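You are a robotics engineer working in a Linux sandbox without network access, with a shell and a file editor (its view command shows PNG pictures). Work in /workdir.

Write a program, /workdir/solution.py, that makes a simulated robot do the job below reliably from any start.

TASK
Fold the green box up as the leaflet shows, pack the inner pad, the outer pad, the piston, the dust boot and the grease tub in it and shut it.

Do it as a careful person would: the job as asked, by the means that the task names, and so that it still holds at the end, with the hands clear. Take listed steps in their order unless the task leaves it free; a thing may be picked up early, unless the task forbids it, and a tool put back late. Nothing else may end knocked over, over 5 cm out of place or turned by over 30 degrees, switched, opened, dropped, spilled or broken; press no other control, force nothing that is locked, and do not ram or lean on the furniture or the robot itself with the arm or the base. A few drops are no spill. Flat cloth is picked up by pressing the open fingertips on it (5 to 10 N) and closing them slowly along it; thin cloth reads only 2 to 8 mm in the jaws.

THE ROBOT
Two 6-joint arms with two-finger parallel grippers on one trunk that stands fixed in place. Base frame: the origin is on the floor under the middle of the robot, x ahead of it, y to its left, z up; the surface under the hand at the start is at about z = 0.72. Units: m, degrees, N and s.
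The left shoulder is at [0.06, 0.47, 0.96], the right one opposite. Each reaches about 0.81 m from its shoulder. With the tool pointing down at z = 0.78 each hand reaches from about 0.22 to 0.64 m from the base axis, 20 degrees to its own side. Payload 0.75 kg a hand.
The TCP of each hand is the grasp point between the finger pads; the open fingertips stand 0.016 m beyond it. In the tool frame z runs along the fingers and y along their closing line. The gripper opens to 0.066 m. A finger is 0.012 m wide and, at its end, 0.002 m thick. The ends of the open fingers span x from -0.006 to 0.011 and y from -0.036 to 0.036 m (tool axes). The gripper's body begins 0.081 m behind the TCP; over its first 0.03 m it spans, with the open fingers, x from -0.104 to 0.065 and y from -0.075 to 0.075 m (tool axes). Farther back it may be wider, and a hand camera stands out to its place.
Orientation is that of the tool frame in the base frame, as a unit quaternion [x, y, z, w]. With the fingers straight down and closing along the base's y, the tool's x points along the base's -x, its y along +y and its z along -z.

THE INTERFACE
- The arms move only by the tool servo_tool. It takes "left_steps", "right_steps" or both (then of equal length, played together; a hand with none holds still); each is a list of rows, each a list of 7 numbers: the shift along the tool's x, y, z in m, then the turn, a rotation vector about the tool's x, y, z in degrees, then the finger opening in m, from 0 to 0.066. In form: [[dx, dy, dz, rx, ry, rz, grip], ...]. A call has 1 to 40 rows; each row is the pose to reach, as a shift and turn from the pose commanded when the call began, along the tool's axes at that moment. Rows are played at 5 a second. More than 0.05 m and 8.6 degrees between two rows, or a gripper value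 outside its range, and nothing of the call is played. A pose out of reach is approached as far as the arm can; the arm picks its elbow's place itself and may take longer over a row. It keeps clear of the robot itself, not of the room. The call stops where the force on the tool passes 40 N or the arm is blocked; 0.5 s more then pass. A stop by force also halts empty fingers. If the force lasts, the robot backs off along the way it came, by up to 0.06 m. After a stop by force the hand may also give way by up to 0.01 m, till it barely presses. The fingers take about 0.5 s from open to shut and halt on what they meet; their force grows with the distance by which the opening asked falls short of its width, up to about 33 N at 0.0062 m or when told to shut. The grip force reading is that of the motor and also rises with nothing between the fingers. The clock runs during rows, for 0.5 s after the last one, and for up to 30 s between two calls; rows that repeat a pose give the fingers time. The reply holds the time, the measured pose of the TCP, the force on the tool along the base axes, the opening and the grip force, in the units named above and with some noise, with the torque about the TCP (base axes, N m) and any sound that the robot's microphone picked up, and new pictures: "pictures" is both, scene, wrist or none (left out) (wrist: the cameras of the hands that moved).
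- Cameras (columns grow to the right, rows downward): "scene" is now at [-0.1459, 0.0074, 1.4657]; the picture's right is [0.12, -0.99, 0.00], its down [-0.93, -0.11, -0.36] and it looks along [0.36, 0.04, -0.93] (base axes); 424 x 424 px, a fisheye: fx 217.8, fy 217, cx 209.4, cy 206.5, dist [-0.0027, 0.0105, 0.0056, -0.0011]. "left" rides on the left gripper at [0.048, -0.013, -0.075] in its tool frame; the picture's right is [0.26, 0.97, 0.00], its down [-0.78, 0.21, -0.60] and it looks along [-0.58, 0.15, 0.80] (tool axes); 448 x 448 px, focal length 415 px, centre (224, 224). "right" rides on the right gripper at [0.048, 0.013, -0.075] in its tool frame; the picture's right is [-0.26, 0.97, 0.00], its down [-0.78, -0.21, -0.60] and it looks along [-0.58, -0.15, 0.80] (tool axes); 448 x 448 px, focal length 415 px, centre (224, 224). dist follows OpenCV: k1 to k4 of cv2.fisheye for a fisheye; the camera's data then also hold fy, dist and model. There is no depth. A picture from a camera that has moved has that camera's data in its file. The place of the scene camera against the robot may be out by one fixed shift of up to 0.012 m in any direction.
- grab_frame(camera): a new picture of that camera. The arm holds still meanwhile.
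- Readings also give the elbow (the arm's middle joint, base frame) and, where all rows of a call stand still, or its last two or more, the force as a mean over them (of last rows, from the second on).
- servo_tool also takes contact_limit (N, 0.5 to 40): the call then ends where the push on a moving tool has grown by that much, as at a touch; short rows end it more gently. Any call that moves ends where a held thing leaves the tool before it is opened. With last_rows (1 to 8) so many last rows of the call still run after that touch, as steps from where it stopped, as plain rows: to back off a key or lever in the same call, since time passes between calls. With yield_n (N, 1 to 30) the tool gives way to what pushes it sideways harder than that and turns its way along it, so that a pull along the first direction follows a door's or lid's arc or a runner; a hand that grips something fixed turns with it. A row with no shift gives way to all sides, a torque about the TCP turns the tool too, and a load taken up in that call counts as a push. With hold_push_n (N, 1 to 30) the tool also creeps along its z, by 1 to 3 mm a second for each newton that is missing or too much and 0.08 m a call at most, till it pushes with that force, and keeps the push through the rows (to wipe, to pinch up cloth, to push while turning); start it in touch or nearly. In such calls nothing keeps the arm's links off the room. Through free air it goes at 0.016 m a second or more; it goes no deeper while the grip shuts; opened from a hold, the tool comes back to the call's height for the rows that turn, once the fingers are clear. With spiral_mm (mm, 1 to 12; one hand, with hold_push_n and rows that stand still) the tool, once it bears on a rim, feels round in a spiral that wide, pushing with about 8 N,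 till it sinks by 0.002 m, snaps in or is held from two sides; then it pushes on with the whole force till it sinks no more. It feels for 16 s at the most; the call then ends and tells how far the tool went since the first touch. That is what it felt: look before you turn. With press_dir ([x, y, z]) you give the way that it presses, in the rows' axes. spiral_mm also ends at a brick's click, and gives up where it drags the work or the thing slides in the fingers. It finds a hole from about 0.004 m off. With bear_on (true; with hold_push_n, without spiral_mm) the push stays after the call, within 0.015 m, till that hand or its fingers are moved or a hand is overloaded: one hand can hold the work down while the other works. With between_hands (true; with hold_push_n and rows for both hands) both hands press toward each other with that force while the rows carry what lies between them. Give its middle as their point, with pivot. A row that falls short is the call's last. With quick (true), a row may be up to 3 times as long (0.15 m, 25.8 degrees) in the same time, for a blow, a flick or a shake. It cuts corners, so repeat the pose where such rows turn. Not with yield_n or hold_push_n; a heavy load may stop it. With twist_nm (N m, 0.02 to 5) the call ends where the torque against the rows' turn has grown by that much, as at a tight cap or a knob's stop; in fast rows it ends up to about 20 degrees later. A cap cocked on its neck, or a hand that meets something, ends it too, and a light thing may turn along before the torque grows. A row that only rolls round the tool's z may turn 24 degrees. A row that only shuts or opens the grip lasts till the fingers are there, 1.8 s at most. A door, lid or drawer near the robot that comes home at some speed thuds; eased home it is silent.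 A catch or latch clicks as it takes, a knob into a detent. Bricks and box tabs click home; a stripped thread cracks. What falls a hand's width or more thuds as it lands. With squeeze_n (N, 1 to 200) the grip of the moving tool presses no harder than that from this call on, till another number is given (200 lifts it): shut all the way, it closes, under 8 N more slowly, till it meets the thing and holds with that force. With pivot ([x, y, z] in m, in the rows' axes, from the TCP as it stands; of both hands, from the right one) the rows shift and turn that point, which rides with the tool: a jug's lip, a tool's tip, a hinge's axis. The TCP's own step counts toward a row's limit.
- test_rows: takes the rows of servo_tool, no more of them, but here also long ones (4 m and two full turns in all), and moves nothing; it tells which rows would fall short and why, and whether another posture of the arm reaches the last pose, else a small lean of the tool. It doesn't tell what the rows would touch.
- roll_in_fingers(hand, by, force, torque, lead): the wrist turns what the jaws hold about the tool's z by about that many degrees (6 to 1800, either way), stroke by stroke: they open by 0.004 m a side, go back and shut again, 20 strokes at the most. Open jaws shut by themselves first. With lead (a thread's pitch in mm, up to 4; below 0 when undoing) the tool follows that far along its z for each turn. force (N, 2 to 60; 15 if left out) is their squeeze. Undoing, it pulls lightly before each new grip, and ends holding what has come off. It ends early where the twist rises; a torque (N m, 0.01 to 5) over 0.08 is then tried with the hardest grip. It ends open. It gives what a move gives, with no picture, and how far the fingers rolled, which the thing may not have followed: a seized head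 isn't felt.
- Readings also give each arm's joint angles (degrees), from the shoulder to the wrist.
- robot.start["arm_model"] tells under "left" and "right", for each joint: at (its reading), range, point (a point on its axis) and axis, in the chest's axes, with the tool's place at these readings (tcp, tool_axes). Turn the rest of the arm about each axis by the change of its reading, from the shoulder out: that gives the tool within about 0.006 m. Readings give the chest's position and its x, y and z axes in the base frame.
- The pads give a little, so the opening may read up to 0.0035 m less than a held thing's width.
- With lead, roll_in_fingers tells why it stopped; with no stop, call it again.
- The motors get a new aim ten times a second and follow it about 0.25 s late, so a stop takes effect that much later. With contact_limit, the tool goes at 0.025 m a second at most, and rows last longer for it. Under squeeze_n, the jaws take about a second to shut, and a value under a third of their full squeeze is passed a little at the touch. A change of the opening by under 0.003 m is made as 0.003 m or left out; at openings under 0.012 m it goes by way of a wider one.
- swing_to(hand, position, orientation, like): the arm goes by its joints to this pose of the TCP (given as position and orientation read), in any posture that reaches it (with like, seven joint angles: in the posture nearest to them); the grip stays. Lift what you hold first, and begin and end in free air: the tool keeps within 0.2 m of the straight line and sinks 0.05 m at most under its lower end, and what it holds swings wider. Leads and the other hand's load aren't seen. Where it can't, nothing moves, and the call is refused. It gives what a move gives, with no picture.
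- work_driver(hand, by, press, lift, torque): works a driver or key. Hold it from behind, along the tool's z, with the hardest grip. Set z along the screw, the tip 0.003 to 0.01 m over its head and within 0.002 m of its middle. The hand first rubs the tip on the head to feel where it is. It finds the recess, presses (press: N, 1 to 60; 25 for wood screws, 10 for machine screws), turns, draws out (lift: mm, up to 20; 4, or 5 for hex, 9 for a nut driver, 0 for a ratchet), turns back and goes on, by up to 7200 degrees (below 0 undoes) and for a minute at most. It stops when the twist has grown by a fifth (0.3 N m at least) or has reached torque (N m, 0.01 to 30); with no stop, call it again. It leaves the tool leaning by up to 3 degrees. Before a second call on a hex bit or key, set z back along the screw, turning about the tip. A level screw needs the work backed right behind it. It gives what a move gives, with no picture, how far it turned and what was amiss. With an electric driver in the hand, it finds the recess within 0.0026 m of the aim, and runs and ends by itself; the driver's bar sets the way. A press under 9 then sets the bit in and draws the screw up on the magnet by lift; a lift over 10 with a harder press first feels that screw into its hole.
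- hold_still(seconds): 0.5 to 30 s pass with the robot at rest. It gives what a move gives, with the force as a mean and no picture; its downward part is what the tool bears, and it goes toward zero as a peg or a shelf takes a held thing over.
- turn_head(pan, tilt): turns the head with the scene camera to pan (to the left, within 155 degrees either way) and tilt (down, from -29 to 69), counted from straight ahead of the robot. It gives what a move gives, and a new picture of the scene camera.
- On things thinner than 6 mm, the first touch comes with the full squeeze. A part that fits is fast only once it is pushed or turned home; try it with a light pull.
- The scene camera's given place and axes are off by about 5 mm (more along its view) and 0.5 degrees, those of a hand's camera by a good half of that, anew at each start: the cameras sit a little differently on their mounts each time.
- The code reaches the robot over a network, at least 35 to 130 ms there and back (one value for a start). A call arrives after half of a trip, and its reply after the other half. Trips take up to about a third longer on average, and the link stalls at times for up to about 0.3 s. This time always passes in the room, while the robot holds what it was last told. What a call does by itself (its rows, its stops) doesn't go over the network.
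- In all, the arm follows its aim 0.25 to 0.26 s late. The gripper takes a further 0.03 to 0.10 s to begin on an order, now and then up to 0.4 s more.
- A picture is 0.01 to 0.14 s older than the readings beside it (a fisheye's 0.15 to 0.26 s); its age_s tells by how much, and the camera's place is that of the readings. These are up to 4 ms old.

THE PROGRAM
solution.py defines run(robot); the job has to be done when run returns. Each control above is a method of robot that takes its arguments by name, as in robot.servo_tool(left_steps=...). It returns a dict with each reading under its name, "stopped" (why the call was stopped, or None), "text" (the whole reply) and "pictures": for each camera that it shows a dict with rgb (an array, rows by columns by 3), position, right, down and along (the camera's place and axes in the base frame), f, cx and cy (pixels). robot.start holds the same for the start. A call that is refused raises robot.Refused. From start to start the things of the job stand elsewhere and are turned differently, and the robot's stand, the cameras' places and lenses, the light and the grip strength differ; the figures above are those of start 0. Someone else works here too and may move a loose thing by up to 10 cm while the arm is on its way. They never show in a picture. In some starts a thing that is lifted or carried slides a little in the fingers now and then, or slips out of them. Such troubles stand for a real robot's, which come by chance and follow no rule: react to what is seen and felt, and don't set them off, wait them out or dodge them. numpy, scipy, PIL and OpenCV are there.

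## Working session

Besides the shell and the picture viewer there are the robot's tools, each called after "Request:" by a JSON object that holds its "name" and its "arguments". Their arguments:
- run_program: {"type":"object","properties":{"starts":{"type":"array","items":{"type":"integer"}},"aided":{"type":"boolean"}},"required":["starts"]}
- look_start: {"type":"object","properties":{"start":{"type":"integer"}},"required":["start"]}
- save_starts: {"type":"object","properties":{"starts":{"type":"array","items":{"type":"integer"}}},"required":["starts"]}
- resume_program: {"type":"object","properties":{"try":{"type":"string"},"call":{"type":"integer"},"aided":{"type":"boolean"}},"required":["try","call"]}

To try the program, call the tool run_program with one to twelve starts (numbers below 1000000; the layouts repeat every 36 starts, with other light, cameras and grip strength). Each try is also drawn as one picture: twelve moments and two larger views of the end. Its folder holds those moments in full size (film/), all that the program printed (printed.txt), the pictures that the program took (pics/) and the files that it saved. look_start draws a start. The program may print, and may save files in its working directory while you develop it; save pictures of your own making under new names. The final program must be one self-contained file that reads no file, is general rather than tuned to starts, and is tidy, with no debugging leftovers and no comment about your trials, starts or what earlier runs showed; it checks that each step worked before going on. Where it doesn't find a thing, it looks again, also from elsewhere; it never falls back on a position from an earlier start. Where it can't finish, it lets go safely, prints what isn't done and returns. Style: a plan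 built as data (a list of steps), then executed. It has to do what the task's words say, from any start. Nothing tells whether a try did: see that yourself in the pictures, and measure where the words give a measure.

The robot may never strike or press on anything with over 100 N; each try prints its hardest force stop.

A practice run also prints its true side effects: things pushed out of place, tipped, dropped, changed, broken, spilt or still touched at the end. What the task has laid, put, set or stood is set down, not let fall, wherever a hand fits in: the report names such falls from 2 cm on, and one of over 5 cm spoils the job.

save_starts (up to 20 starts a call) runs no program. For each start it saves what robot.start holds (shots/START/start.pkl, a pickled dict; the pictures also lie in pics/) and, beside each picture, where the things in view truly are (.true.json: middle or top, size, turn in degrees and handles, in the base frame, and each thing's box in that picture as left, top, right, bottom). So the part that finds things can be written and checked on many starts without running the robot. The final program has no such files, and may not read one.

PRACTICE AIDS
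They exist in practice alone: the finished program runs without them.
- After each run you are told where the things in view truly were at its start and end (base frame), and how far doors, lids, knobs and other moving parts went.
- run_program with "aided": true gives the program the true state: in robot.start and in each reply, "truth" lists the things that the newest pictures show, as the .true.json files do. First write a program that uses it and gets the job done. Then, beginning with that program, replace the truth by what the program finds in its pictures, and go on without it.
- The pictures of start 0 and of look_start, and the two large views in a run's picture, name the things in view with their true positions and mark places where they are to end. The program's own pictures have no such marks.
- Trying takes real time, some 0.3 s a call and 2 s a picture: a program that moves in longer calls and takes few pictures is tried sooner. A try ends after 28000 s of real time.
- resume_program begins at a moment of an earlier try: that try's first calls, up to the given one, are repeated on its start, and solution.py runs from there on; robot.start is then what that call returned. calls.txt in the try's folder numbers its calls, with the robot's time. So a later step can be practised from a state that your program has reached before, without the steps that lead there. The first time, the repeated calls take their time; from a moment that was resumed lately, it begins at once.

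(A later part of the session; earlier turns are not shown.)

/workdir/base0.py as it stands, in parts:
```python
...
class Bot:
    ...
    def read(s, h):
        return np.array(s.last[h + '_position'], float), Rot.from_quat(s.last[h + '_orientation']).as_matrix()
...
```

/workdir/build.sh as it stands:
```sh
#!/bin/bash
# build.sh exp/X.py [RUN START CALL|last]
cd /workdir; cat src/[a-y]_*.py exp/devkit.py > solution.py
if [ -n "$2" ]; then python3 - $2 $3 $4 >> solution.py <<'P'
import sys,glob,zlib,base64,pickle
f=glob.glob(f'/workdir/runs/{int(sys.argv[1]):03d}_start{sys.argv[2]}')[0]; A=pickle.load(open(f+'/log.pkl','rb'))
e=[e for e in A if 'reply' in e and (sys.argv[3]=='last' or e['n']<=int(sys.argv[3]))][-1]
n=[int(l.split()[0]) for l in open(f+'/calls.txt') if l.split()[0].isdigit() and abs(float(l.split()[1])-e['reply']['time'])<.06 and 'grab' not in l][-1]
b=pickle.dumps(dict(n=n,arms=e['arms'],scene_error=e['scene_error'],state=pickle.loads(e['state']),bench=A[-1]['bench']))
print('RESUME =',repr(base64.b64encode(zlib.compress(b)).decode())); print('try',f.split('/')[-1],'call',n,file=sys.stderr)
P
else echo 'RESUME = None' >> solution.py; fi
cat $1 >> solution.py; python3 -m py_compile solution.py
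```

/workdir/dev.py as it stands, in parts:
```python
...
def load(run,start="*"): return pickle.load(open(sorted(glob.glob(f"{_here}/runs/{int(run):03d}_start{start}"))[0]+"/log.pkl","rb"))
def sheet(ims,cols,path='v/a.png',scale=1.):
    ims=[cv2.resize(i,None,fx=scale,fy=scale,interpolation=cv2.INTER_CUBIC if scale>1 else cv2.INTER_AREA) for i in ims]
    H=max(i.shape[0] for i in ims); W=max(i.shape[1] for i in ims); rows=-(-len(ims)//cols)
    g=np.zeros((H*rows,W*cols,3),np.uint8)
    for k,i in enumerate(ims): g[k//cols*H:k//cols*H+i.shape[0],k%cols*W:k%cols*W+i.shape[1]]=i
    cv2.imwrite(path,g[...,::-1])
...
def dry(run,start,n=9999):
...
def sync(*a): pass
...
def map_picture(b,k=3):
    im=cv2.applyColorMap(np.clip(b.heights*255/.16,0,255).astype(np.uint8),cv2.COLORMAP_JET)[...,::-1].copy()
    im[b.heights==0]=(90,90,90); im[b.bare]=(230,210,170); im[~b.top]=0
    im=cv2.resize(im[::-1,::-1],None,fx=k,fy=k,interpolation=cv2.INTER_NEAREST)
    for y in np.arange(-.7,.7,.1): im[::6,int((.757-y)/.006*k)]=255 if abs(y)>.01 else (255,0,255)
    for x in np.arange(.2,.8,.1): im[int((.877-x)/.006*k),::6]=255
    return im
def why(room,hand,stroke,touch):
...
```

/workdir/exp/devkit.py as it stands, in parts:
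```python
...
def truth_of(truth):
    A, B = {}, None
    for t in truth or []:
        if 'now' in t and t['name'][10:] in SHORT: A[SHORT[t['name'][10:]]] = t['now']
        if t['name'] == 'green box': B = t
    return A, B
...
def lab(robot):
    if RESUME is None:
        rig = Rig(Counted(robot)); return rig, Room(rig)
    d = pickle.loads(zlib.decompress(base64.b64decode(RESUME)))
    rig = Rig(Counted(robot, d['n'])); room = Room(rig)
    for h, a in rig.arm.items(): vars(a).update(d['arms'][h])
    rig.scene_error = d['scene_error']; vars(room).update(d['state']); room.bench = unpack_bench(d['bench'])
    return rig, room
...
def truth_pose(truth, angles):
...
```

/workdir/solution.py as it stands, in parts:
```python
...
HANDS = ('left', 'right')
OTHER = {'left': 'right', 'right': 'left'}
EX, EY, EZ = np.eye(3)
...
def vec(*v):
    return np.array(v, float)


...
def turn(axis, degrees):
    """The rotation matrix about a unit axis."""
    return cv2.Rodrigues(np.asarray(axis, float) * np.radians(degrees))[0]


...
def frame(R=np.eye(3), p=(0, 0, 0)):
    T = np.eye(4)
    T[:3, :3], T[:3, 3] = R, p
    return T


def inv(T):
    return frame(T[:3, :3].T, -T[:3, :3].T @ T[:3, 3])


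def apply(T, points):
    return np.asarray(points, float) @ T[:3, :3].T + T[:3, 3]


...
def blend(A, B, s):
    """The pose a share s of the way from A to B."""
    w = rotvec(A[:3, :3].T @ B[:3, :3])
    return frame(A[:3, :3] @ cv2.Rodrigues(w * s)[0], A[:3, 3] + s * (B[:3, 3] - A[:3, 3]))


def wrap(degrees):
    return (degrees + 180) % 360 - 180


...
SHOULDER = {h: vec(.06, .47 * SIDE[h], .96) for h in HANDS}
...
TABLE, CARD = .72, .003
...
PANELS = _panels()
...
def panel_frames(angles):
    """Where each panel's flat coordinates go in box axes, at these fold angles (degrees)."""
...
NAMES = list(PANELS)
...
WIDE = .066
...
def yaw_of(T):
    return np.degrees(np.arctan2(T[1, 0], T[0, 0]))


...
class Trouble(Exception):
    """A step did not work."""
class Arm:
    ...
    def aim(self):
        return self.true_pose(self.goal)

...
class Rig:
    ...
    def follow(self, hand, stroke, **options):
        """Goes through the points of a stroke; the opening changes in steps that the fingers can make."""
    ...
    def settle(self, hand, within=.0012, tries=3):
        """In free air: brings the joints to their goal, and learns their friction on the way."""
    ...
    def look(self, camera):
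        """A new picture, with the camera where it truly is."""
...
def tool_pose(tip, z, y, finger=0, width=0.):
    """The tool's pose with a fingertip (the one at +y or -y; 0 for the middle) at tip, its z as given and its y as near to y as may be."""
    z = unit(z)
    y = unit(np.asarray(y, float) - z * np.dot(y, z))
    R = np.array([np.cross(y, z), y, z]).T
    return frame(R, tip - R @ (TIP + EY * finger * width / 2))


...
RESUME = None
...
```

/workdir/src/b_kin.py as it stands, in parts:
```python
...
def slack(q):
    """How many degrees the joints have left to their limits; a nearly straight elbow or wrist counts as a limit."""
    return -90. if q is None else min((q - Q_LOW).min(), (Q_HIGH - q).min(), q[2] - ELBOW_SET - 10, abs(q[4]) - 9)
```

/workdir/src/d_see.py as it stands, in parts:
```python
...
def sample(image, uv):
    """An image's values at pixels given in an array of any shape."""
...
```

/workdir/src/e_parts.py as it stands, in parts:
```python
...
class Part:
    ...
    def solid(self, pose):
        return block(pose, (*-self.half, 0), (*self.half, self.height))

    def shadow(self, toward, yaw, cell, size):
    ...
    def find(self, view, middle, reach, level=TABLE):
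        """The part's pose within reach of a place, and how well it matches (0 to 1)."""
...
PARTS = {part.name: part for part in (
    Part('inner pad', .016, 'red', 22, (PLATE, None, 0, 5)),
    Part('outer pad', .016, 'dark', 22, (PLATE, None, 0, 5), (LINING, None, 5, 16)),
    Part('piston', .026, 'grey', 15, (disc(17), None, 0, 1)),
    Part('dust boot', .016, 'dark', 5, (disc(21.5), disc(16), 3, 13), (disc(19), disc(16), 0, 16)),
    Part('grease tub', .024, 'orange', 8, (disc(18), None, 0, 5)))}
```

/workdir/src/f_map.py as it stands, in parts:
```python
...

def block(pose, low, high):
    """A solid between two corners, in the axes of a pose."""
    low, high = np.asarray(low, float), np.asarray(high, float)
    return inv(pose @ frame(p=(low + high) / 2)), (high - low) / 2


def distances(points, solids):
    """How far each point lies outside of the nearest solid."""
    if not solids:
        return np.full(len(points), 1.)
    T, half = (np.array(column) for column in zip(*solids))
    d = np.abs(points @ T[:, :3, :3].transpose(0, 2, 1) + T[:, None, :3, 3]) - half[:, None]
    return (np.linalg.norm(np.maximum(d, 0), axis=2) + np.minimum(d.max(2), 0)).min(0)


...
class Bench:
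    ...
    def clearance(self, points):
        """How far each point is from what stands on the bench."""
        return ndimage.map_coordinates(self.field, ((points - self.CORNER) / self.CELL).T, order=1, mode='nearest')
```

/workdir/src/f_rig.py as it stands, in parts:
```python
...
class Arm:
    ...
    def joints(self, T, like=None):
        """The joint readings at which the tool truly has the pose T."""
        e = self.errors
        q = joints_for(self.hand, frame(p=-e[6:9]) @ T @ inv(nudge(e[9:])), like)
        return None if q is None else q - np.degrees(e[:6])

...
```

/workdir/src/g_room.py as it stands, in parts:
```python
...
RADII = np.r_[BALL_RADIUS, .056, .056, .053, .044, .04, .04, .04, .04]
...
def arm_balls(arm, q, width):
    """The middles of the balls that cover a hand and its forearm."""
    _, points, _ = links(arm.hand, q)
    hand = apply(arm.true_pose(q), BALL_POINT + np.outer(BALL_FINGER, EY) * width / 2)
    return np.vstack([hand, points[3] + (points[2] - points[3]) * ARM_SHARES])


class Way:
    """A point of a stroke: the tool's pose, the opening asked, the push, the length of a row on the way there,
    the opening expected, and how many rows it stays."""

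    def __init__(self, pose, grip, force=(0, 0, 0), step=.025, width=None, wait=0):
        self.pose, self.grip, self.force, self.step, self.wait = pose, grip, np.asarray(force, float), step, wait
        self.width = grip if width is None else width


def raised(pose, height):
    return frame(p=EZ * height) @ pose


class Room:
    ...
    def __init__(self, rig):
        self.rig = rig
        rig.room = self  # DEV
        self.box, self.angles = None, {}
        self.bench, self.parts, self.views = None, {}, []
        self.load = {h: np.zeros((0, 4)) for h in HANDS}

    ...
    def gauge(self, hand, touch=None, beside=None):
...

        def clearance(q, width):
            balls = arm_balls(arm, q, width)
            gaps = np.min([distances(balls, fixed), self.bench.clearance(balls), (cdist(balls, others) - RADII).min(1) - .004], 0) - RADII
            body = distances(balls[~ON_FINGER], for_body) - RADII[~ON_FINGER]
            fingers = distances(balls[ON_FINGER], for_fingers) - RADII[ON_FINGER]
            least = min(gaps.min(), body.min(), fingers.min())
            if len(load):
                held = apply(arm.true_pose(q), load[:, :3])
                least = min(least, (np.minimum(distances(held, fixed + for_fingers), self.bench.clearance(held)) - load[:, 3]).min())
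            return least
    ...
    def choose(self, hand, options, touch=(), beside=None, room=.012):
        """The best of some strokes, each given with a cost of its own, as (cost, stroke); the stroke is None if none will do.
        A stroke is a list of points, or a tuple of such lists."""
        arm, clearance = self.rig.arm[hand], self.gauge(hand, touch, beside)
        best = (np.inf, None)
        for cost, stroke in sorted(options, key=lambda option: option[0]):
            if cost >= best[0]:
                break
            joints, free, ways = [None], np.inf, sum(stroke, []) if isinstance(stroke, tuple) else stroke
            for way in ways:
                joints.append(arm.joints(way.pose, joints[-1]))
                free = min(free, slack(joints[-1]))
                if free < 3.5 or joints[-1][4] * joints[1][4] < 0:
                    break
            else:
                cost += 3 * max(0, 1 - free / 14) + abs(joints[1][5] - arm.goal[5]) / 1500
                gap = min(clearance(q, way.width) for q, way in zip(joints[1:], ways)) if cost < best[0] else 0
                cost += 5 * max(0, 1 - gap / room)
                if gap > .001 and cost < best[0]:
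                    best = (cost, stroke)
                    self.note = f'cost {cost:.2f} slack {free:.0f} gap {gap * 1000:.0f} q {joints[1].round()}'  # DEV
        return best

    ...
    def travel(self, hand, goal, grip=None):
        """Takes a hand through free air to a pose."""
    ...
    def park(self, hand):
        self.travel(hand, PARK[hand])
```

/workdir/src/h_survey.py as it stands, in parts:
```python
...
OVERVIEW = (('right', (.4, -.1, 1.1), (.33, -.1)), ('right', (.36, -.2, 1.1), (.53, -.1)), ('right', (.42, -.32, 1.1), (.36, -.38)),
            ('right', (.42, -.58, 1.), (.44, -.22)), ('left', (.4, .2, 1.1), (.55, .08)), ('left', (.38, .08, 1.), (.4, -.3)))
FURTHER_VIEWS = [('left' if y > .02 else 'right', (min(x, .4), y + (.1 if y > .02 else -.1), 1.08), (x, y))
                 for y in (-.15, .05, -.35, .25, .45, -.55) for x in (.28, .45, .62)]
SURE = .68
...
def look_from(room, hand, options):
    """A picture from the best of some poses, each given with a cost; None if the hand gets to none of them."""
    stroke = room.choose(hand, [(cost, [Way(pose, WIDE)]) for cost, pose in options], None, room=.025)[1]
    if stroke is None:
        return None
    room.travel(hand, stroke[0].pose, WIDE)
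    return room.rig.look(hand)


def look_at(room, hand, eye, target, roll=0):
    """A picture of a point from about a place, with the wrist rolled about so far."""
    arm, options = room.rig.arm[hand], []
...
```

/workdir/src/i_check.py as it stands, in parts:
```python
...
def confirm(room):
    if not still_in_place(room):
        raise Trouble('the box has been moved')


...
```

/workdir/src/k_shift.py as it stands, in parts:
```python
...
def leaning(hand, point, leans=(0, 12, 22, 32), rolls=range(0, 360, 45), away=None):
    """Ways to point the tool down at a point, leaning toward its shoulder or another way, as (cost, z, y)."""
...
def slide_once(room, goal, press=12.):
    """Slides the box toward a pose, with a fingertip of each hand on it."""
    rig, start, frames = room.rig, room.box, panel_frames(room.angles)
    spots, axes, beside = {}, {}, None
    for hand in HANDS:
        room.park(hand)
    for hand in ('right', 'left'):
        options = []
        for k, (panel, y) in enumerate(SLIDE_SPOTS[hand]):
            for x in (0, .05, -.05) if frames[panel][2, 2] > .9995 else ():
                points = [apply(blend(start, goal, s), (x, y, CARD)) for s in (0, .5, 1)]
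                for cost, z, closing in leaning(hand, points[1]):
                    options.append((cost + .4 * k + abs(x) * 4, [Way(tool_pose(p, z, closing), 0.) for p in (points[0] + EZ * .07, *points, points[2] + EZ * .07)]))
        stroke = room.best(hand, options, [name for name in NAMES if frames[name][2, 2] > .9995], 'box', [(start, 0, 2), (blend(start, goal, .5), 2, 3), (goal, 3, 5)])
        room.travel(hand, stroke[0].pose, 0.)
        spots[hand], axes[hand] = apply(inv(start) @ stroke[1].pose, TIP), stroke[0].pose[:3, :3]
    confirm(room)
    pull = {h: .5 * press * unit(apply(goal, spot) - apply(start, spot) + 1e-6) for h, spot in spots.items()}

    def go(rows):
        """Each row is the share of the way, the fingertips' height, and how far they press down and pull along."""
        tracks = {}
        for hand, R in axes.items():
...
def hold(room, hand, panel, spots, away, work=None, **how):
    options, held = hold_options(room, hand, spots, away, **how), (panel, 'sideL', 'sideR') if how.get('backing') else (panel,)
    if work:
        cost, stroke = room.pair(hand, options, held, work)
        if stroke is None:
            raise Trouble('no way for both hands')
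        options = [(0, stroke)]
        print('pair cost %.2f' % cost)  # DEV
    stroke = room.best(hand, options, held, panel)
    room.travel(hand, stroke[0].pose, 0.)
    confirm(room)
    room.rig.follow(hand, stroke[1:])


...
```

```bash
cd /workdir; python3 - <<'E'
s=open('src/k_shift.py').read()
s=s.replace("""                points = [apply(blend(start, goal, s), (x, y, CARD)) for s in (0, .5, 1)]
                for cost, z, closing in leaning(hand, points[1]):
                    options.append((cost + .4 * k + abs(x) * 4, [Way(tool_pose(p, z, closing), 0.) for p in (points[0] + EZ * .07, *points, points[2] + EZ * .07)]))
        stroke = room.best(hand, options, [name for name in NAMES if frames[name][2, 2] > .9995], 'box', [(start, 0, 2), (blend(start, goal, .5), 2, 3), (goal, 3, 5)])
""","""                for cost, z, closing in leaning(hand, apply(path[2][0], (x, y, CARD))):
                    stroke = [Way(tool_pose(apply(box, (x, y, height)), z, closing), 0., box=box) for box, height in path]
                    options.append((cost + .4 * k + abs(x) * 4, stroke))
        stroke = room.best(hand, options, flat, 'box')
""").replace("for x in (0, .05, -.05) if frames[panel][2, 2] > .9995 else ():","for x in (0, .05, -.05) if panel in flat else ():")
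s=s.replace("""    rig, start, frames = room.rig, room.box, panel_frames(room.angles)
    spots, axes, beside = {}, {}, None
""","""    rig, start, spots, axes = room.rig, room.box, {}, {}
    flat = [name for name, T in panel_frames(room.angles).items() if T[2, 2] > .999]
    path = [(blend(start, goal, s), height) for s, height in ((0, .07), (0, CARD), (.5, CARD), (1, CARD), (1, .07))]
""")
open('src/k_shift.py','w').write(s)

s=open('src/g_room.py').read()
s=s.replace('''    the opening expected, and how many rows it stays."""

    def __init__(self, pose, grip, force=(0, 0, 0), step=.025, width=None, wait=0):
        self.pose, self.grip, self.force, self.step, self.wait = pose, grip, np.asarray(force, float), step, wait
''','''    the opening expected, how many rows it stays, and where the box has been slid to by then."""

    def __init__(self, pose, grip, force=(0, 0, 0), step=.025, width=None, wait=0, box=None):
        self.pose, self.grip, self.force, self.step, self.wait, self.box = pose, grip, np.asarray(force, float), step, wait, box
''')
s=s.replace('''        def clearance(q, width):
            balls = arm_balls(arm, q, width)
            gaps = np.min([distances(balls, fixed), self.bench.clearance(balls), (cdist(balls, others) - RADII).min(1) - .004], 0) - RADII
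''','''        def clearance(q, width, box=None):
            balls = arm_balls(arm, q, width)
            gaps = np.min([distances(balls, fixed), self.bench.clearance(balls), (cdist(balls, others) - RADII).min(1) - .004], 0) - RADII
            if box is not None:
                balls = apply(self.box @ inv(box), balls)
''').replace("clearance(q, way.width) for q, way","clearance(q, way.width, way.box) for q, way")
open('src/g_room.py','w').write(s)

s=open('src/f_map.py').read()
s=s.replace('''def block(pose, low, high):
    """A solid between two corners, in the axes of a pose."""
    low, high = np.asarray(low, float), np.asarray(high, float)
    return inv(pose @ frame(p=(low + high) / 2)), (high - low) / 2
''','''def block(pose, low, high, radius=0.):
    """A solid between two corners, in the axes of a pose; its edges along z are rounded with a radius."""
    low, high = np.asarray(low, float), np.asarray(high, float)
    return inv(pose @ frame(p=(low + high) / 2)), (high - low) / 2 - (radius, radius, 0), radius
''').replace('''    T, half = (np.array(column) for column in zip(*solids))
    d = np.abs(points @ T[:, :3, :3].transpose(0, 2, 1) + T[:, None, :3, 3]) - half[:, None]
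    return (np.linalg.norm(np.maximum(d, 0), axis=2) + np.minimum(d.max(2), 0)).min(0)
''','''    def joined(a, b):
        return np.hypot(np.maximum(a, 0), np.maximum(b, 0)) + np.minimum(np.maximum(a, b), 0)

    T, half, radius = (np.array(column) for column in zip(*solids))
    x, y, z = np.moveaxis(np.abs(points @ T[:, :3, :3].transpose(0, 2, 1) + T[:, None, :3, 3]) - half[:, None], 2, 0)
    return joined(joined(x, y) - radius[:, None], z).min(0)
''').replace('''        return np.full(len(points), 1.)
    def joined''','''        return np.full(len(points), 1.)

    def joined''')
open('src/f_map.py','w').write(s)

s=open('src/e_parts.py').read()
s=s.replace('''        return block(pose, (*-self.half, 0), (*self.half, self.height))
''','''        return block(pose, (*-self.half, 0), (*self.half, self.height), self.half[1] * (1 if self.round else .7))

    def balls(self, pose, radius=.007):
        """Balls that fill the part's rim, each as its middle and its radius."""
        rim = np.array(self.layers[0][0])[::2] / 1000
        rim *= 1 - radius / np.linalg.norm(rim, axis=1, keepdims=True)
        return np.array([(*apply(pose, (x, y, z)), radius) for x, y in rim for z in (radius, self.height - radius)])
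''')
open('src/e_parts.py','w').write(s)

s=open('src/h_survey.py').read()
s=s.replace('''    room.travel(hand, stroke[0].pose, WIDE)
    return room.rig.look(hand)
''','''    try:
        room.travel(hand, stroke[0].pose, WIDE)
    except Trouble:
        return None
    return room.rig.look(hand)
''')
open('src/h_survey.py','w').write(s)
E
cat > src/q_parts.py <<'E'
# ---------------------------------------------------------------- moving the parts
# A grasp is the tool's pose in the part's axes. The part is set down level, so it leans there as it did when it was picked up.

def grasps(part):
    """The ways to take a part across its width, each with a cost."""
    for yaw in range(0, 360, 15):
        askew = 0 if part.round else abs(wrap(2 * yaw) / 2)
        for lean in (0, 10, -10, 20, -20, 28, -28, 35, -35, 41, -41) if askew < 20 else ():
            for tilt in (0, 6, -6):
                R = turn(EZ, yaw) @ turn(EX, tilt) @ turn(EY, lean)
                height = max(.003, part.height - .017) + .005 * abs(R[2, 0]) + .02 * abs(R[2, 1])
                middle = vec(0, 0, .65 * part.height) - R[:, 2] * (.65 * part.height - height) / R[2, 2]
                yield abs(lean) / 15 + abs(tilt) / 4 + askew / 5, tool_pose(middle, -R[:, 2], R[:, 1])


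def pick_stroke(part, pose, grasp):
    """From where the camera sees the part between the open fingers, down round it, and up with it."""
    down, opening = pose @ grasp, min(WIDE, 2 * part.half[1] + .018)
    return [Way(down @ frame(p=(.025, 0, -.055)), WIDE), Way(raised(down, .03), opening), Way(down, opening, step=.008), Way(raised(down, .045), 0., step=.015, width=2 * part.half[1])]


def put_stroke(part, pose, grasp, over):
    down, width = pose @ grasp, 2 * part.half[1]
    return [Way(raised(down, height), 0., step=step, width=width + more) for height, step, more in ((over, .025, 0), (.015, .015, 0), (0, .004, .005))]


def choose_move(room, name, places, over):
    """The hand, the grasp and the place with which a part is best moved. places gives the poses that it may have, each with a cost."""
    part, start, best = PARTS[name], room.parts[name], (np.inf, None)
    options = sorted(grasps(part), key=lambda option: option[0])
    for hand in sorted(HANDS, key=lambda hand: np.linalg.norm(SHOULDER[hand] - start[:3, 3])):
        picks = [(cost + room.choose(hand, [(0, pick_stroke(part, start, grasp))], (name,), room=.008)[0], grasp) for cost, grasp in options if cost < best[0]]
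        for cost, grasp in sorted(picks, key=lambda pick: pick[0])[:12]:
            if cost < best[0]:
                room.load[hand] = part.balls(inv(grasp))
                more, stroke = room.choose(hand, [(extra, put_stroke(part, pose, grasp, over)) for extra, pose in places(hand, grasp) if cost + extra < best[0]], (name,), room=.006)
                room.load[hand] = NO_LOAD
                if cost + more < best[0]:
                    best = (cost + more, hand, grasp, stroke[-1].pose @ inv(grasp))
    if best[1] is None:
        raise Trouble(f'no hand can move the {name}')
    print(name, best[1], 'cost %.2f' % best[0], 'z', (start @ best[2])[:3, 2].round(2), start[:2, 3].round(3), '->', best[3][:2, 3].round(3), round(yaw_of(best[3])))  # DEV
    return best[1:]


def find_again(room, name):
    """Looks for a part that is not where it was, first round that place and then over the whole bench."""
    place = room.parts[name][:2, 3]
    hand = min(HANDS, key=lambda hand: np.linalg.norm(SHOULDER[hand][:2] - place))
    nearby = [(hand, (*(place + share * (SHOULDER[hand][:2] - place)), height), place) for share, height in ((.2, 1.), (.05, 1.06))]
    for hand, eye, target in [*nearby, *OVERVIEW, *FURTHER_VIEWS]:
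        view = look_at(room, hand, vec(*eye), vec(*target, TABLE))
        pose, score = PARTS[name].find(view, target, .2) if view else (None, 0)
        if score > SURE:
            room.parts[name] = pose
            return
    raise Trouble(f'the {name} is not in sight')


def holds(room, hand, part):
    return room.rig.arm[hand].width > (.4 if part.tone == 'dark' and part.round else .8) * 2 * part.half[1]


def pick(room, hand, name, grasp):
    """Takes a part up. Gives the grasp that it then has."""
    rig, part, known = room.rig, PARTS[name], room.parts[name]
    room.travel(hand, pick_stroke(part, known, grasp)[0].pose, WIDE)
    pose, score = part.find(rig.look(hand), known[:2, 3], .025, known[2, 3])
    print('look', name, round(score, 2), pose is not None and ((pose - known)[:2, 3] * 1000).round(1))  # DEV
    if score < .5 or not part.round and abs(wrap(2 * (yaw_of(pose) - yaw_of(known)))) > 20:
        find_again(room, name)
        raise Trouble(f'the {name} had been moved')
    if part.round or abs(wrap(yaw_of(pose) - yaw_of(known))) > 90:
        pose = pose @ frame(turn(EZ, yaw_of(known) - yaw_of(pose) if part.round else 180))
    room.parts[name] = pose
    _, near, down, up = pick_stroke(part, pose, grasp)
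    rig.follow(hand, [near])
    rig.settle(hand)
    if not rig.follow(hand, [down]):
        raise Trouble(f'the fingers do not get round the {name}')
    rig.settle(hand, .0015, 2)
    rig.follow(hand, [Way(down.pose, 0., wait=6)], squeeze_n=part.squeeze)
    sync(rig, room, 'grip', hand)  # DEV
    rig.carrying, room.load[hand] = True, part.balls(inv(grasp))
    del room.parts[name]
    lifted = rig.follow(hand, [up])
    sync(rig, room, 'up', hand)  # DEV
    return lifted and holds(room, hand, part)


def move_part(room, name, places, over):
    """Moves a part to the best of some places, and sees that it is there."""
    rig, part = room.rig, PARTS[name]
    for hand in HANDS:
        if rig.arm[hand].aim[2, 3] < TABLE + .2:
            room.park(hand)
    hand, grasp, goal = choose_move(room, name, places, over)
    room.park(OTHER[hand])
    arm = rig.arm[hand]
    above, *down = put_stroke(part, goal, grasp, over)
    try:
        if not pick(room, hand, name, grasp):
            raise Trouble(f'the {name} slipped from the fingers')
        room.travel(hand, above.pose)
        rig.settle(hand, .002, 2)
        if not holds(room, hand, part):
            raise Trouble(f'the {name} slipped from the fingers')
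        rig.follow(hand, down[:1])
        rig.settle(hand, .0015, 2)
        rig.follow(hand, [Way(down[1].pose, 0., -3 * EZ, down[1].step, wait=2)])
        sync(rig, room, 'down', hand)  # DEV
    finally:
        if rig.carrying:
            below = (arm.pose @ inv(grasp))[:2, 3]
            room.parts[name] = frame(goal[:3, :3], (*below, goal[2, 3]))
            rig.carrying, room.load[hand] = False, NO_LOAD
    opening = max(arm.width + .006, 2 * part.half[1] + .005)
    rig.follow(hand, [Way(arm.aim, opening, wait=3), Way(raised(arm.aim, .02), opening, step=.008), Way(above.pose, opening)], squeeze_n=200)
    view = look_from(room, hand, [(k, raised(down[1].pose @ frame(p=(.025, 0, -.055)), over + .02 * k)) for k in range(3)])
    pose, score = part.find(view, goal[:2, 3], .025, goal[2, 3]) if view else (None, 0)
    print('put', name, round(score, 2), pose is not None and (((pose - goal)[:2, 3] * 1000).round(1), round(wrap(yaw_of(pose) - yaw_of(goal)))))  # DEV
    if score > .5:
        room.parts[name] = pose
    else:
        find_again(room, name)


def work_area(room):
    """How far each place of the bench is from where the box, or a finger beside it, will be."""
    poses = [room.box] + [stage_pose(stage) for stage in STAGES]
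    solids = [block(stage_pose('front'), (-.06, -.22, 0), (.06, 0, CARD))]
    for A, B, stage in zip(poses, poses[1:], STAGES):
        frames = panel_frames(dict.fromkeys(STAGES[stage][1], 90))
        for s in np.linspace(0, 1, 7):
            solids += [block(blend(A, B, s) @ frames[name], (*outline.min(0), 0), (*outline.max(0), CARD)) for name, (_, _, _, outline) in PANELS.items()]
    return distances(room.bench.places.reshape(-1, 3), solids).reshape(room.bench.top.shape)


def set_aside(room, name):
    """Moves a part out of the way of the folding, if it lies in that."""
    part, bench, clear = PARTS[name], room.bench, work_area(room)

    def in_the_way():
        cells = np.round((part.balls(room.parts[name])[:, :2] - bench.CORNER[:2]) / bench.CELL).astype(int)
        return clear[cells[:, 0], cells[:, 1]].min() < .03

    others = distances(bench.places.reshape(-1, 3), [PARTS[other].solid(pose) for other, pose in room.parts.items() if other != name]).reshape(clear.shape)
    free = np.min([clear - .015, others - .008, ndimage.distance_transform_edt(bench.bare & (bench.places[..., 0] > .22)) * bench.CELL], 0) - part.half[0]
    spots, spare = bench.places[::3, ::3][free[::3, ::3] > .018], free[::3, ::3][free[::3, ::3] > .018]

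    def places(hand, grasp):
        reach = np.linalg.norm((spots - SHOULDER[hand])[:, :2], axis=1)
        costs = 3 * np.linalg.norm(spots - room.parts[name][:3, 3], axis=1) + 20 * np.maximum(0, reach - .53) + 40 * np.maximum(0, .04 - spare)
        return [(costs[k], frame(turn(EZ, yaw), spots[k])) for k in np.argsort(costs)[:40] for yaw in range(0, 360, 30)]

    if in_the_way():
        move_part(room, name, places, .045)
        if in_the_way():
            raise Trouble(f'the {name} is still in the way')


def in_tray(room, name):
    x, y, z = apply(inv(room.box), PARTS[name].balls(room.parts[name])[:, :3]).T
    return np.abs(x).max() < .087 and -.054 < y.min() and y.max() < .064


def pack(room, name, slot):
    """Sets a part down in the tray, at about a place of its floor."""
    def places(hand, grasp):
        return [(np.hypot(dx, dy) * 150, room.box @ frame(turn(EZ, yaw), (slot[0] + dx, slot[1] + dy, CARD)))
                for dx in (0, -.004, .004) for dy in (0, -.004, .004) for yaw in range(0, 360, 15 if PARTS[name].round else 180)]

    if not in_tray(room, name):
        confirm(room)
        move_part(room, name, places, .065)
        if not in_tray(room, name):
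            raise Trouble(f'the {name} does not lie clear of the walls')


E
cat > src/r_stage.py <<'E'
# ---------------------------------------------------------------- where the box lies for each piece of the work

SIDES, EARS, FRONT = ('sideR', 'sideL'), ('bearL', 'fearL', 'bearR', 'fearR'), ('front', 'top', 'inner')
# stage: the place of the floor's middle, and the folds that are made before the box gets there
STAGES = {'side': ((.36, .11), ()), 'ears': ((.417, .06), SIDES[:1]), 'front': ((.325, .06), SIDES + EARS[:2]),
          'wings': ((.397, -.095), SIDES + EARS + FRONT), 'lid': ((.34, -.01), SIDES + EARS + FRONT + ('wingL', 'wingR'))}


def stage_pose(stage):
    return frame(p=(*STAGES[stage][0], TABLE))


E
sed -i 's/self.load = {h: np.zeros((0, 4)) for h in HANDS}/self.load = {h: NO_LOAD for h in HANDS}/; s/^ON_FINGER = \(.*\)$/ON_FINGER = \1\nNO_LOAD = np.zeros((0, 4))/' src/g_room.py
cat >> exp/devkit.py <<'E'
def note_fit(room, fit, own, worked):
    truth = room.rig.log[-1].get('truth'); A = truth_of(truth)[0]
    d = inv(room.box) @ fit.pose; T = truth_pose(truth, fit.angles); e = None if T is None else inv(T) @ fit.pose
    print(room.rig.robot.n, ' fit %d %.2f' % (fit.count, fit.share), 'moved %.0f %.0f %.1f' % (*d[:2, 3] * 1000, yaw_of(d)), '' if e is None else 'err %.0f %.0f %.1f' % (*e[:2, 3] * 1000, yaw_of(e)),
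          ' '.join('%s %.0f(%.0f) %d/%d' % (n, fit.angles[n], A.get(n, -99), c.sum(), len(c)) for n, c in zip(worked, own)),
          ' '.join('%s %.0f(%.0f)' % (n, a, A[n]) for n, a in fit.angles.items() if n in A and n not in worked and abs(a - A[n]) > 2.5))
E
python3 - <<'E'
s=open('/workdir/exp/devkit.py').read()
s=s.replace("    d = pickle.loads(zlib.decompress(base64.b64decode(RESUME)))\n","""    ds = [pickle.loads(zlib.decompress(base64.b64decode(r))) for r in RESUME]
    d = min(ds, key=lambda d: abs(d['time'] - robot.start['time']) + 100 * sum(np.abs(d['arms'][h]['read'][:3, 3] - robot.start[h + '_position']).sum() for h in HANDS))
""")
open('/workdir/exp/devkit.py','w').write(s)
open('/workdir/build.sh','w').write('''#!/bin/bash
# build.sh exp/X.py [RUN:START:CALL|last ...]
cd /workdir; cat src/[a-y]_*.py exp/devkit.py > solution.py; X=$1; shift
if [ -n "$1" ]; then python3 - "$@" >> solution.py <<'P'
import sys,glob,zlib,base64,pickle
out=[]
for spec in sys.argv[1:]:
    run,start,call=spec.split(':')
    f=glob.glob(f'/workdir/runs/{int(run):03d}_start{start}')[0]; A=pickle.load(open(f+'/log.pkl','rb'))
    e=[e for e in A if 'reply' in e and (call=='last' or e['n']<=int(call))][-1]
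    n=[int(l.split()[0]) for l in open(f+'/calls.txt') if l.split()[0].isdigit() and abs(float(l.split()[1])-e['reply']['time'])<.06 and 'grab' not in l][-1]
    b=pickle.dumps(dict(n=n,time=e['reply']['time'],arms=e['arms'],scene_error=e['scene_error'],state=pickle.loads(e['state']),bench=A[-1]['bench']))
    out.append(base64.b64encode(zlib.compress(b)).decode()); print('try',f.split('/')[-1],'call',n,file=sys.stderr)
print('RESUME =',repr(out))
P
else echo 'RESUME = None' >> solution.py; fi
cat $X >> solution.py; python3 -m py_compile solution.py
''')
E
cat > /tmp/p1.py <<'E'
import sys; sys.path.insert(0,'/workdir')
import dev; from dev import *
import time
def fake(room,name,places,over):
    t=time.time(); h,g,p=choose_move(room,name,places,over); room.parts[name]=p; print('   %.1fs'%(time.time()-t))
dev.move_part=fake; dev.confirm=lambda r:None
SLOT={'inner pad':(-.042,-.021),'outer pad':(-.038,.033),'piston':(.068,.004),'dust boot':(.03,-.024),'grease tub':(.034,.034)}
for s in (0,17):
    rig,room=dry(65,s); print('start',s)
    for n in PARTS:
        try: set_aside(room,n)
        except Trouble as e: print('TROUBLE',e)
    room.box=stage_pose('lid'); room.angles={**dict.fromkeys(STAGES['lid'][1],90),'flap':62}
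    for n in PARTS:
        try: pack(room,n,SLOT[n])
        except Trouble as e: print('TROUBLE',e)
E
python3 /tmp/p1.py
```

```text
start 0
inner pad right cost 3.29 z [-0.08  0.16 -0.98] [ 0.48  -0.061] -> [ 0.55 -0.35] 30
   0.4s
piston right cost 0.23 z [ 0.  0. -1.] [ 0.503 -0.172] -> [ 0.532 -0.242] 0
   1.4s
dust boot right cost 1.15 z [ 0.  0. -1.] [ 0.355 -0.13 ] -> [ 0.424 -0.404] -30
   1.7s
grease tub right cost 1.73 z [ 0.  0. -1.] [ 0.384 -0.051] -> [ 0.334 -0.386] -60
   5.2s
inner pad right cost 2.22 z [ 0.2  -0.   -0.98] [ 0.55 -0.35] -> [ 0.298 -0.031] 0
   0.5s
outer pad right cost 7.11 z [ 0.14  0.14 -0.98] [ 0.578 -0.128] -> [0.306 0.027] 180
   0.8s
piston right cost 1.66 z [ 0.  0. -1.] [ 0.532 -0.242] -> [ 0.408 -0.006] 165
   2.8s
dust boot right cost 2.74 z [-0.17  0.   -0.98] [ 0.424 -0.404] -> [ 0.37 -0.03] 0
   6.6s
grease tub right cost 3.82 z [ 0.  0. -1.] [ 0.334 -0.386] -> [0.374 0.02 ] -75
   5.4s
start 17
inner pad right cost 1.50 z [ 0.  0. -1.] [ 0.269 -0.042] -> [ 0.55 -0.35] -120
   0.5s
TROUBLE no hand can move the outer pad
piston right cost 1.71 z [-0.12 -0.12 -0.98] [ 0.25  -0.158] -> [ 0.424 -0.404] -30
   1.7s
grease tub right cost 0.75 z [ 0.  0. -1.] [ 0.503 -0.146] -> [ 0.532 -0.242] -30
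   1.4s
inner pad right cost 0.96 z [ 0.  0. -1.] [ 0.55 -0.35] -> [ 0.298 -0.027] 180
   0.6s
TROUBLE no hand can move the outer pad
piston right cost 1.46 z [ 0.  0. -1.] [ 0.424 -0.404] -> [ 0.408 -0.006] 150
   3.1s
dust boot right cost 2.80 z [ 0.33  0.33 -0.88] [ 0.586 -0.188] -> [ 0.37 -0.03] -60
   5.1s
grease tub right cost 1.26 z [ 0.15  0.09 -0.98] [ 0.532 -0.242] -> [0.374 0.024] 45
   2.6s
```

```bash
cd /workdir; cat > /tmp/p2.py <<'E'
import sys; sys.path.insert(0,'/workdir')
import dev; from dev import *
rig,room=dry(65,17)
for n,p in room.parts.items(): print(n,p[:2,3],round(yaw_of(p)))
name='outer pad'; part=PARTS[name]; P=room.parts[name]
for h in HANDS:
    d=SHOULDER[h]-P[:3,3]; print(h,np.linalg.norm(d[:2]),np.degrees(np.arctan2(d[1],d[0])))
    R=[]
    for c,g in grasps(part):
        st=pick_stroke(part,P,g); R.append((min(slack(rig.arm[h].joints(w.pose)) for w in st),c,st))
    for s,c,st in sorted(R,key=lambda r:-r[0])[:4]: print(round(c,1),st[2].pose[:3,2].round(2),why(room,h,st,(name,)))
cv2.imwrite('v/a.png',map_picture(room.bench)[...,::-1])
E
python3 /tmp/p2.py
```

```text
inner pad [ 0.269 -0.042] 152
outer pad [ 0.413 -0.129] 27
piston [ 0.25  -0.158] 0
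dust boot [ 0.586 -0.188] 0
grease tub [ 0.503 -0.146] 0
left 0.6949323420305029 120.52824912263662
0.0 [ 0.  0. -1.] slack -90@0 None 
1.5 [-0.05  0.09 -0.99] slack -90@0 None 
1.5 [ 0.05 -0.09 -0.99] slack -90@0 None 
0.7 [-0.15 -0.08 -0.98] slack -90@0 None 
right 0.4910834552293535 -135.95704094019166
3.7 [ 0.17  0.04 -0.98] slack 28@2 [  46.   41.   93.  -10.   37. -137.] things 10@2
3.7 [ 0.17  0.04 -0.98] slack 28@2 [ 46.  42.  92. -10.  38.  43.] things 11@2
2.2 [ 0.2  -0.01 -0.98] slack 28@2 [ 48.  42.  91. -15.  40.  32.] 
5.2 [ 0.2   0.04 -0.98] slack 28@2 [ 47.  41.  93. -12.  37.  15.] 
```

```bash
cd /workdir; python3 - <<'E'
s=open('src/q_parts.py').read()
a=s.index('def set_aside('); b=s.index('def in_tray(')
new='''def set_aside(room, name):
    """Moves a part out of the way of the folding, if it lies in that."""
    part, bench, clear = PARTS[name], room.bench, work_area(room)
    rim = np.array(part.layers[0][0]) / 1000

    def least(field, spots, yaw):
        points = spots[..., None, :2] + rim @ turn(EZ, yaw)[:2, :2].T
        return sample(field.astype(np.float32), (points - bench.CORNER[:2])[..., ::-1] / bench.CELL).min(-1)

    def in_the_way():
        return least(clear, room.parts[name][:3, 3], yaw_of(room.parts[name])) < .022

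    others = distances(bench.places.reshape(-1, 3), [PARTS[other].solid(pose) for other, pose in room.parts.items() if other != name])
    bare = ndimage.distance_transform_edt(bench.bare & (bench.places[..., 0] > .2)) * bench.CELL
    free = np.min([clear - .014, others.reshape(clear.shape) - .004, bare], 0)
    spots = bench.places[::2, ::2][free[::2, ::2] > .03]
    yaws = range(0, 360, 30 if part.round else 15)
    spare = np.array([least(free, spots, yaw) for yaw in yaws])

    def places(hand, grasp):
        reach = np.linalg.norm((spots - SHOULDER[hand])[:, :2], axis=1)
        costs = 2 * np.linalg.norm(spots - room.parts[name][:3, 3], axis=1) + 15 * np.maximum(0, reach - .53) + 50 * np.maximum(0, .028 - spare)
        costs[spare < .016] = np.inf
        return [(costs[j, k], frame(turn(EZ, yaws[j]), spots[k])) for j in range(len(yaws)) for k in np.argsort(costs[j])[:150:5]]

    if in_the_way():
        move_part(room, name, places, .045)
        if in_the_way():
            raise Trouble(f'the {name} is still in the way')


'''
s=s[:a]+new+s[b:]
open('src/q_parts.py','w').write(s)
E
cat > /tmp/p1.py <<'E'
import sys; sys.path.insert(0,'/workdir')
import dev; from dev import *
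import time
def fake(room,name,places,over):
    t=time.time(); h,g,p=choose_move(room,name,places,over); room.parts[name]=p
dev.move_part=fake; dev.confirm=lambda r:None
SLOT={'inner pad':(-.042,-.021),'outer pad':(-.038,.033),'piston':(.068,.004),'dust boot':(.03,-.024),'grease tub':(.034,.034)}
ims=[]
for s in (0,17):
    rig,room=dry(65,s); print('start',s); P0=dict(room.parts)
    for n in PARTS:
        try: set_aside(room,n)
        except Trouble as e: print('TROUBLE',e)
    im=map_picture(room.bench); w=cv2.resize((work_area(room)<0)[::-1,::-1].astype(np.uint8),None,fx=3,fy=3,interpolation=0)>0; im[w]=im[w]*(.6,1,.6)
    for P,c in ((P0,(255,0,0)),(room.parts,(0,0,0))):
        for n,p in P.items():
            o=apply(p,np.pad(np.array(PARTS[n].layers[0][0])/1000,((0,0),(0,1)))); cv2.polylines(im,[np.c_[(.757-o[:,1])/.002,(.877-o[:,0])/.002].astype(np.int32)],True,c,1)
    ims.append(im)
    room.box=stage_pose('lid'); room.angles={**dict.fromkeys(STAGES['lid'][1],90),'flap':62}
    for n in PARTS:
        try: pack(room,n,SLOT[n])
        except Trouble as e: print('TROUBLE',e)
sheet(ims,2)
E
python3 /tmp/p1.py
```

```text
start 0
inner pad right cost 2.81 z [-0.08  0.16 -0.98] [ 0.48  -0.061] -> [ 0.532 -0.248] 75
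piston right cost 0.46 z [ 0.  0. -1.] [ 0.503 -0.172] -> [ 0.52  -0.392] 0
dust boot right cost 0.93 z [ 0.  0. -1.] [ 0.355 -0.13 ] -> [ 0.388 -0.392] -30
grease tub right cost 0.86 z [ 0.  0. -1.] [ 0.384 -0.051] -> [ 0.436 -0.464] -30
inner pad right cost 1.61 z [-0.1   0.03 -0.99] [ 0.532 -0.248] -> [ 0.298 -0.031] 180
outer pad right cost 7.11 z [ 0.14  0.14 -0.98] [ 0.578 -0.128] -> [0.306 0.027] 180
piston right cost 0.89 z [ 0.15  0.09 -0.98] [ 0.52  -0.392] -> [ 0.408 -0.006] -15
dust boot right cost 2.75 z [-0.12 -0.12 -0.98] [ 0.388 -0.392] -> [ 0.37 -0.03] -45
grease tub right cost 2.24 z [-0.33 -0.09 -0.94] [ 0.436 -0.464] -> [0.374 0.028] 150
start 17
inner pad right cost 0.81 z [ 0.  0. -1.] [ 0.269 -0.042] -> [ 0.544 -0.26 ] 135
outer pad right cost 0.56 z [ 0.  0. -1.] [ 0.413 -0.129] -> [ 0.532 -0.368] 30
piston right cost 1.15 z [-0.12 -0.12 -0.98] [ 0.25  -0.158] -> [ 0.328 -0.38 ] -30
grease tub right cost 0.55 z [ 0.  0. -1.] [ 0.503 -0.146] -> [ 0.436 -0.404] -30
inner pad right cost 0.98 z [ 0.  0. -1.] [ 0.544 -0.26 ] -> [ 0.298 -0.027] 180
outer pad right cost 7.13 z [ 0.15  0.09 -0.98] [ 0.532 -0.368] -> [0.306 0.027] 180
piston right cost 1.46 z [ 0.  0. -1.] [ 0.328 -0.38 ] -> [ 0.408 -0.006] 150
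dust boot right cost 2.80 z [ 0.33  0.33 -0.88] [ 0.586 -0.188] -> [ 0.37 -0.03] -60
grease tub right cost 3.57 z [ 0.  0. -1.] [ 0.436 -0.404] -> [0.374 0.02 ] -90
```

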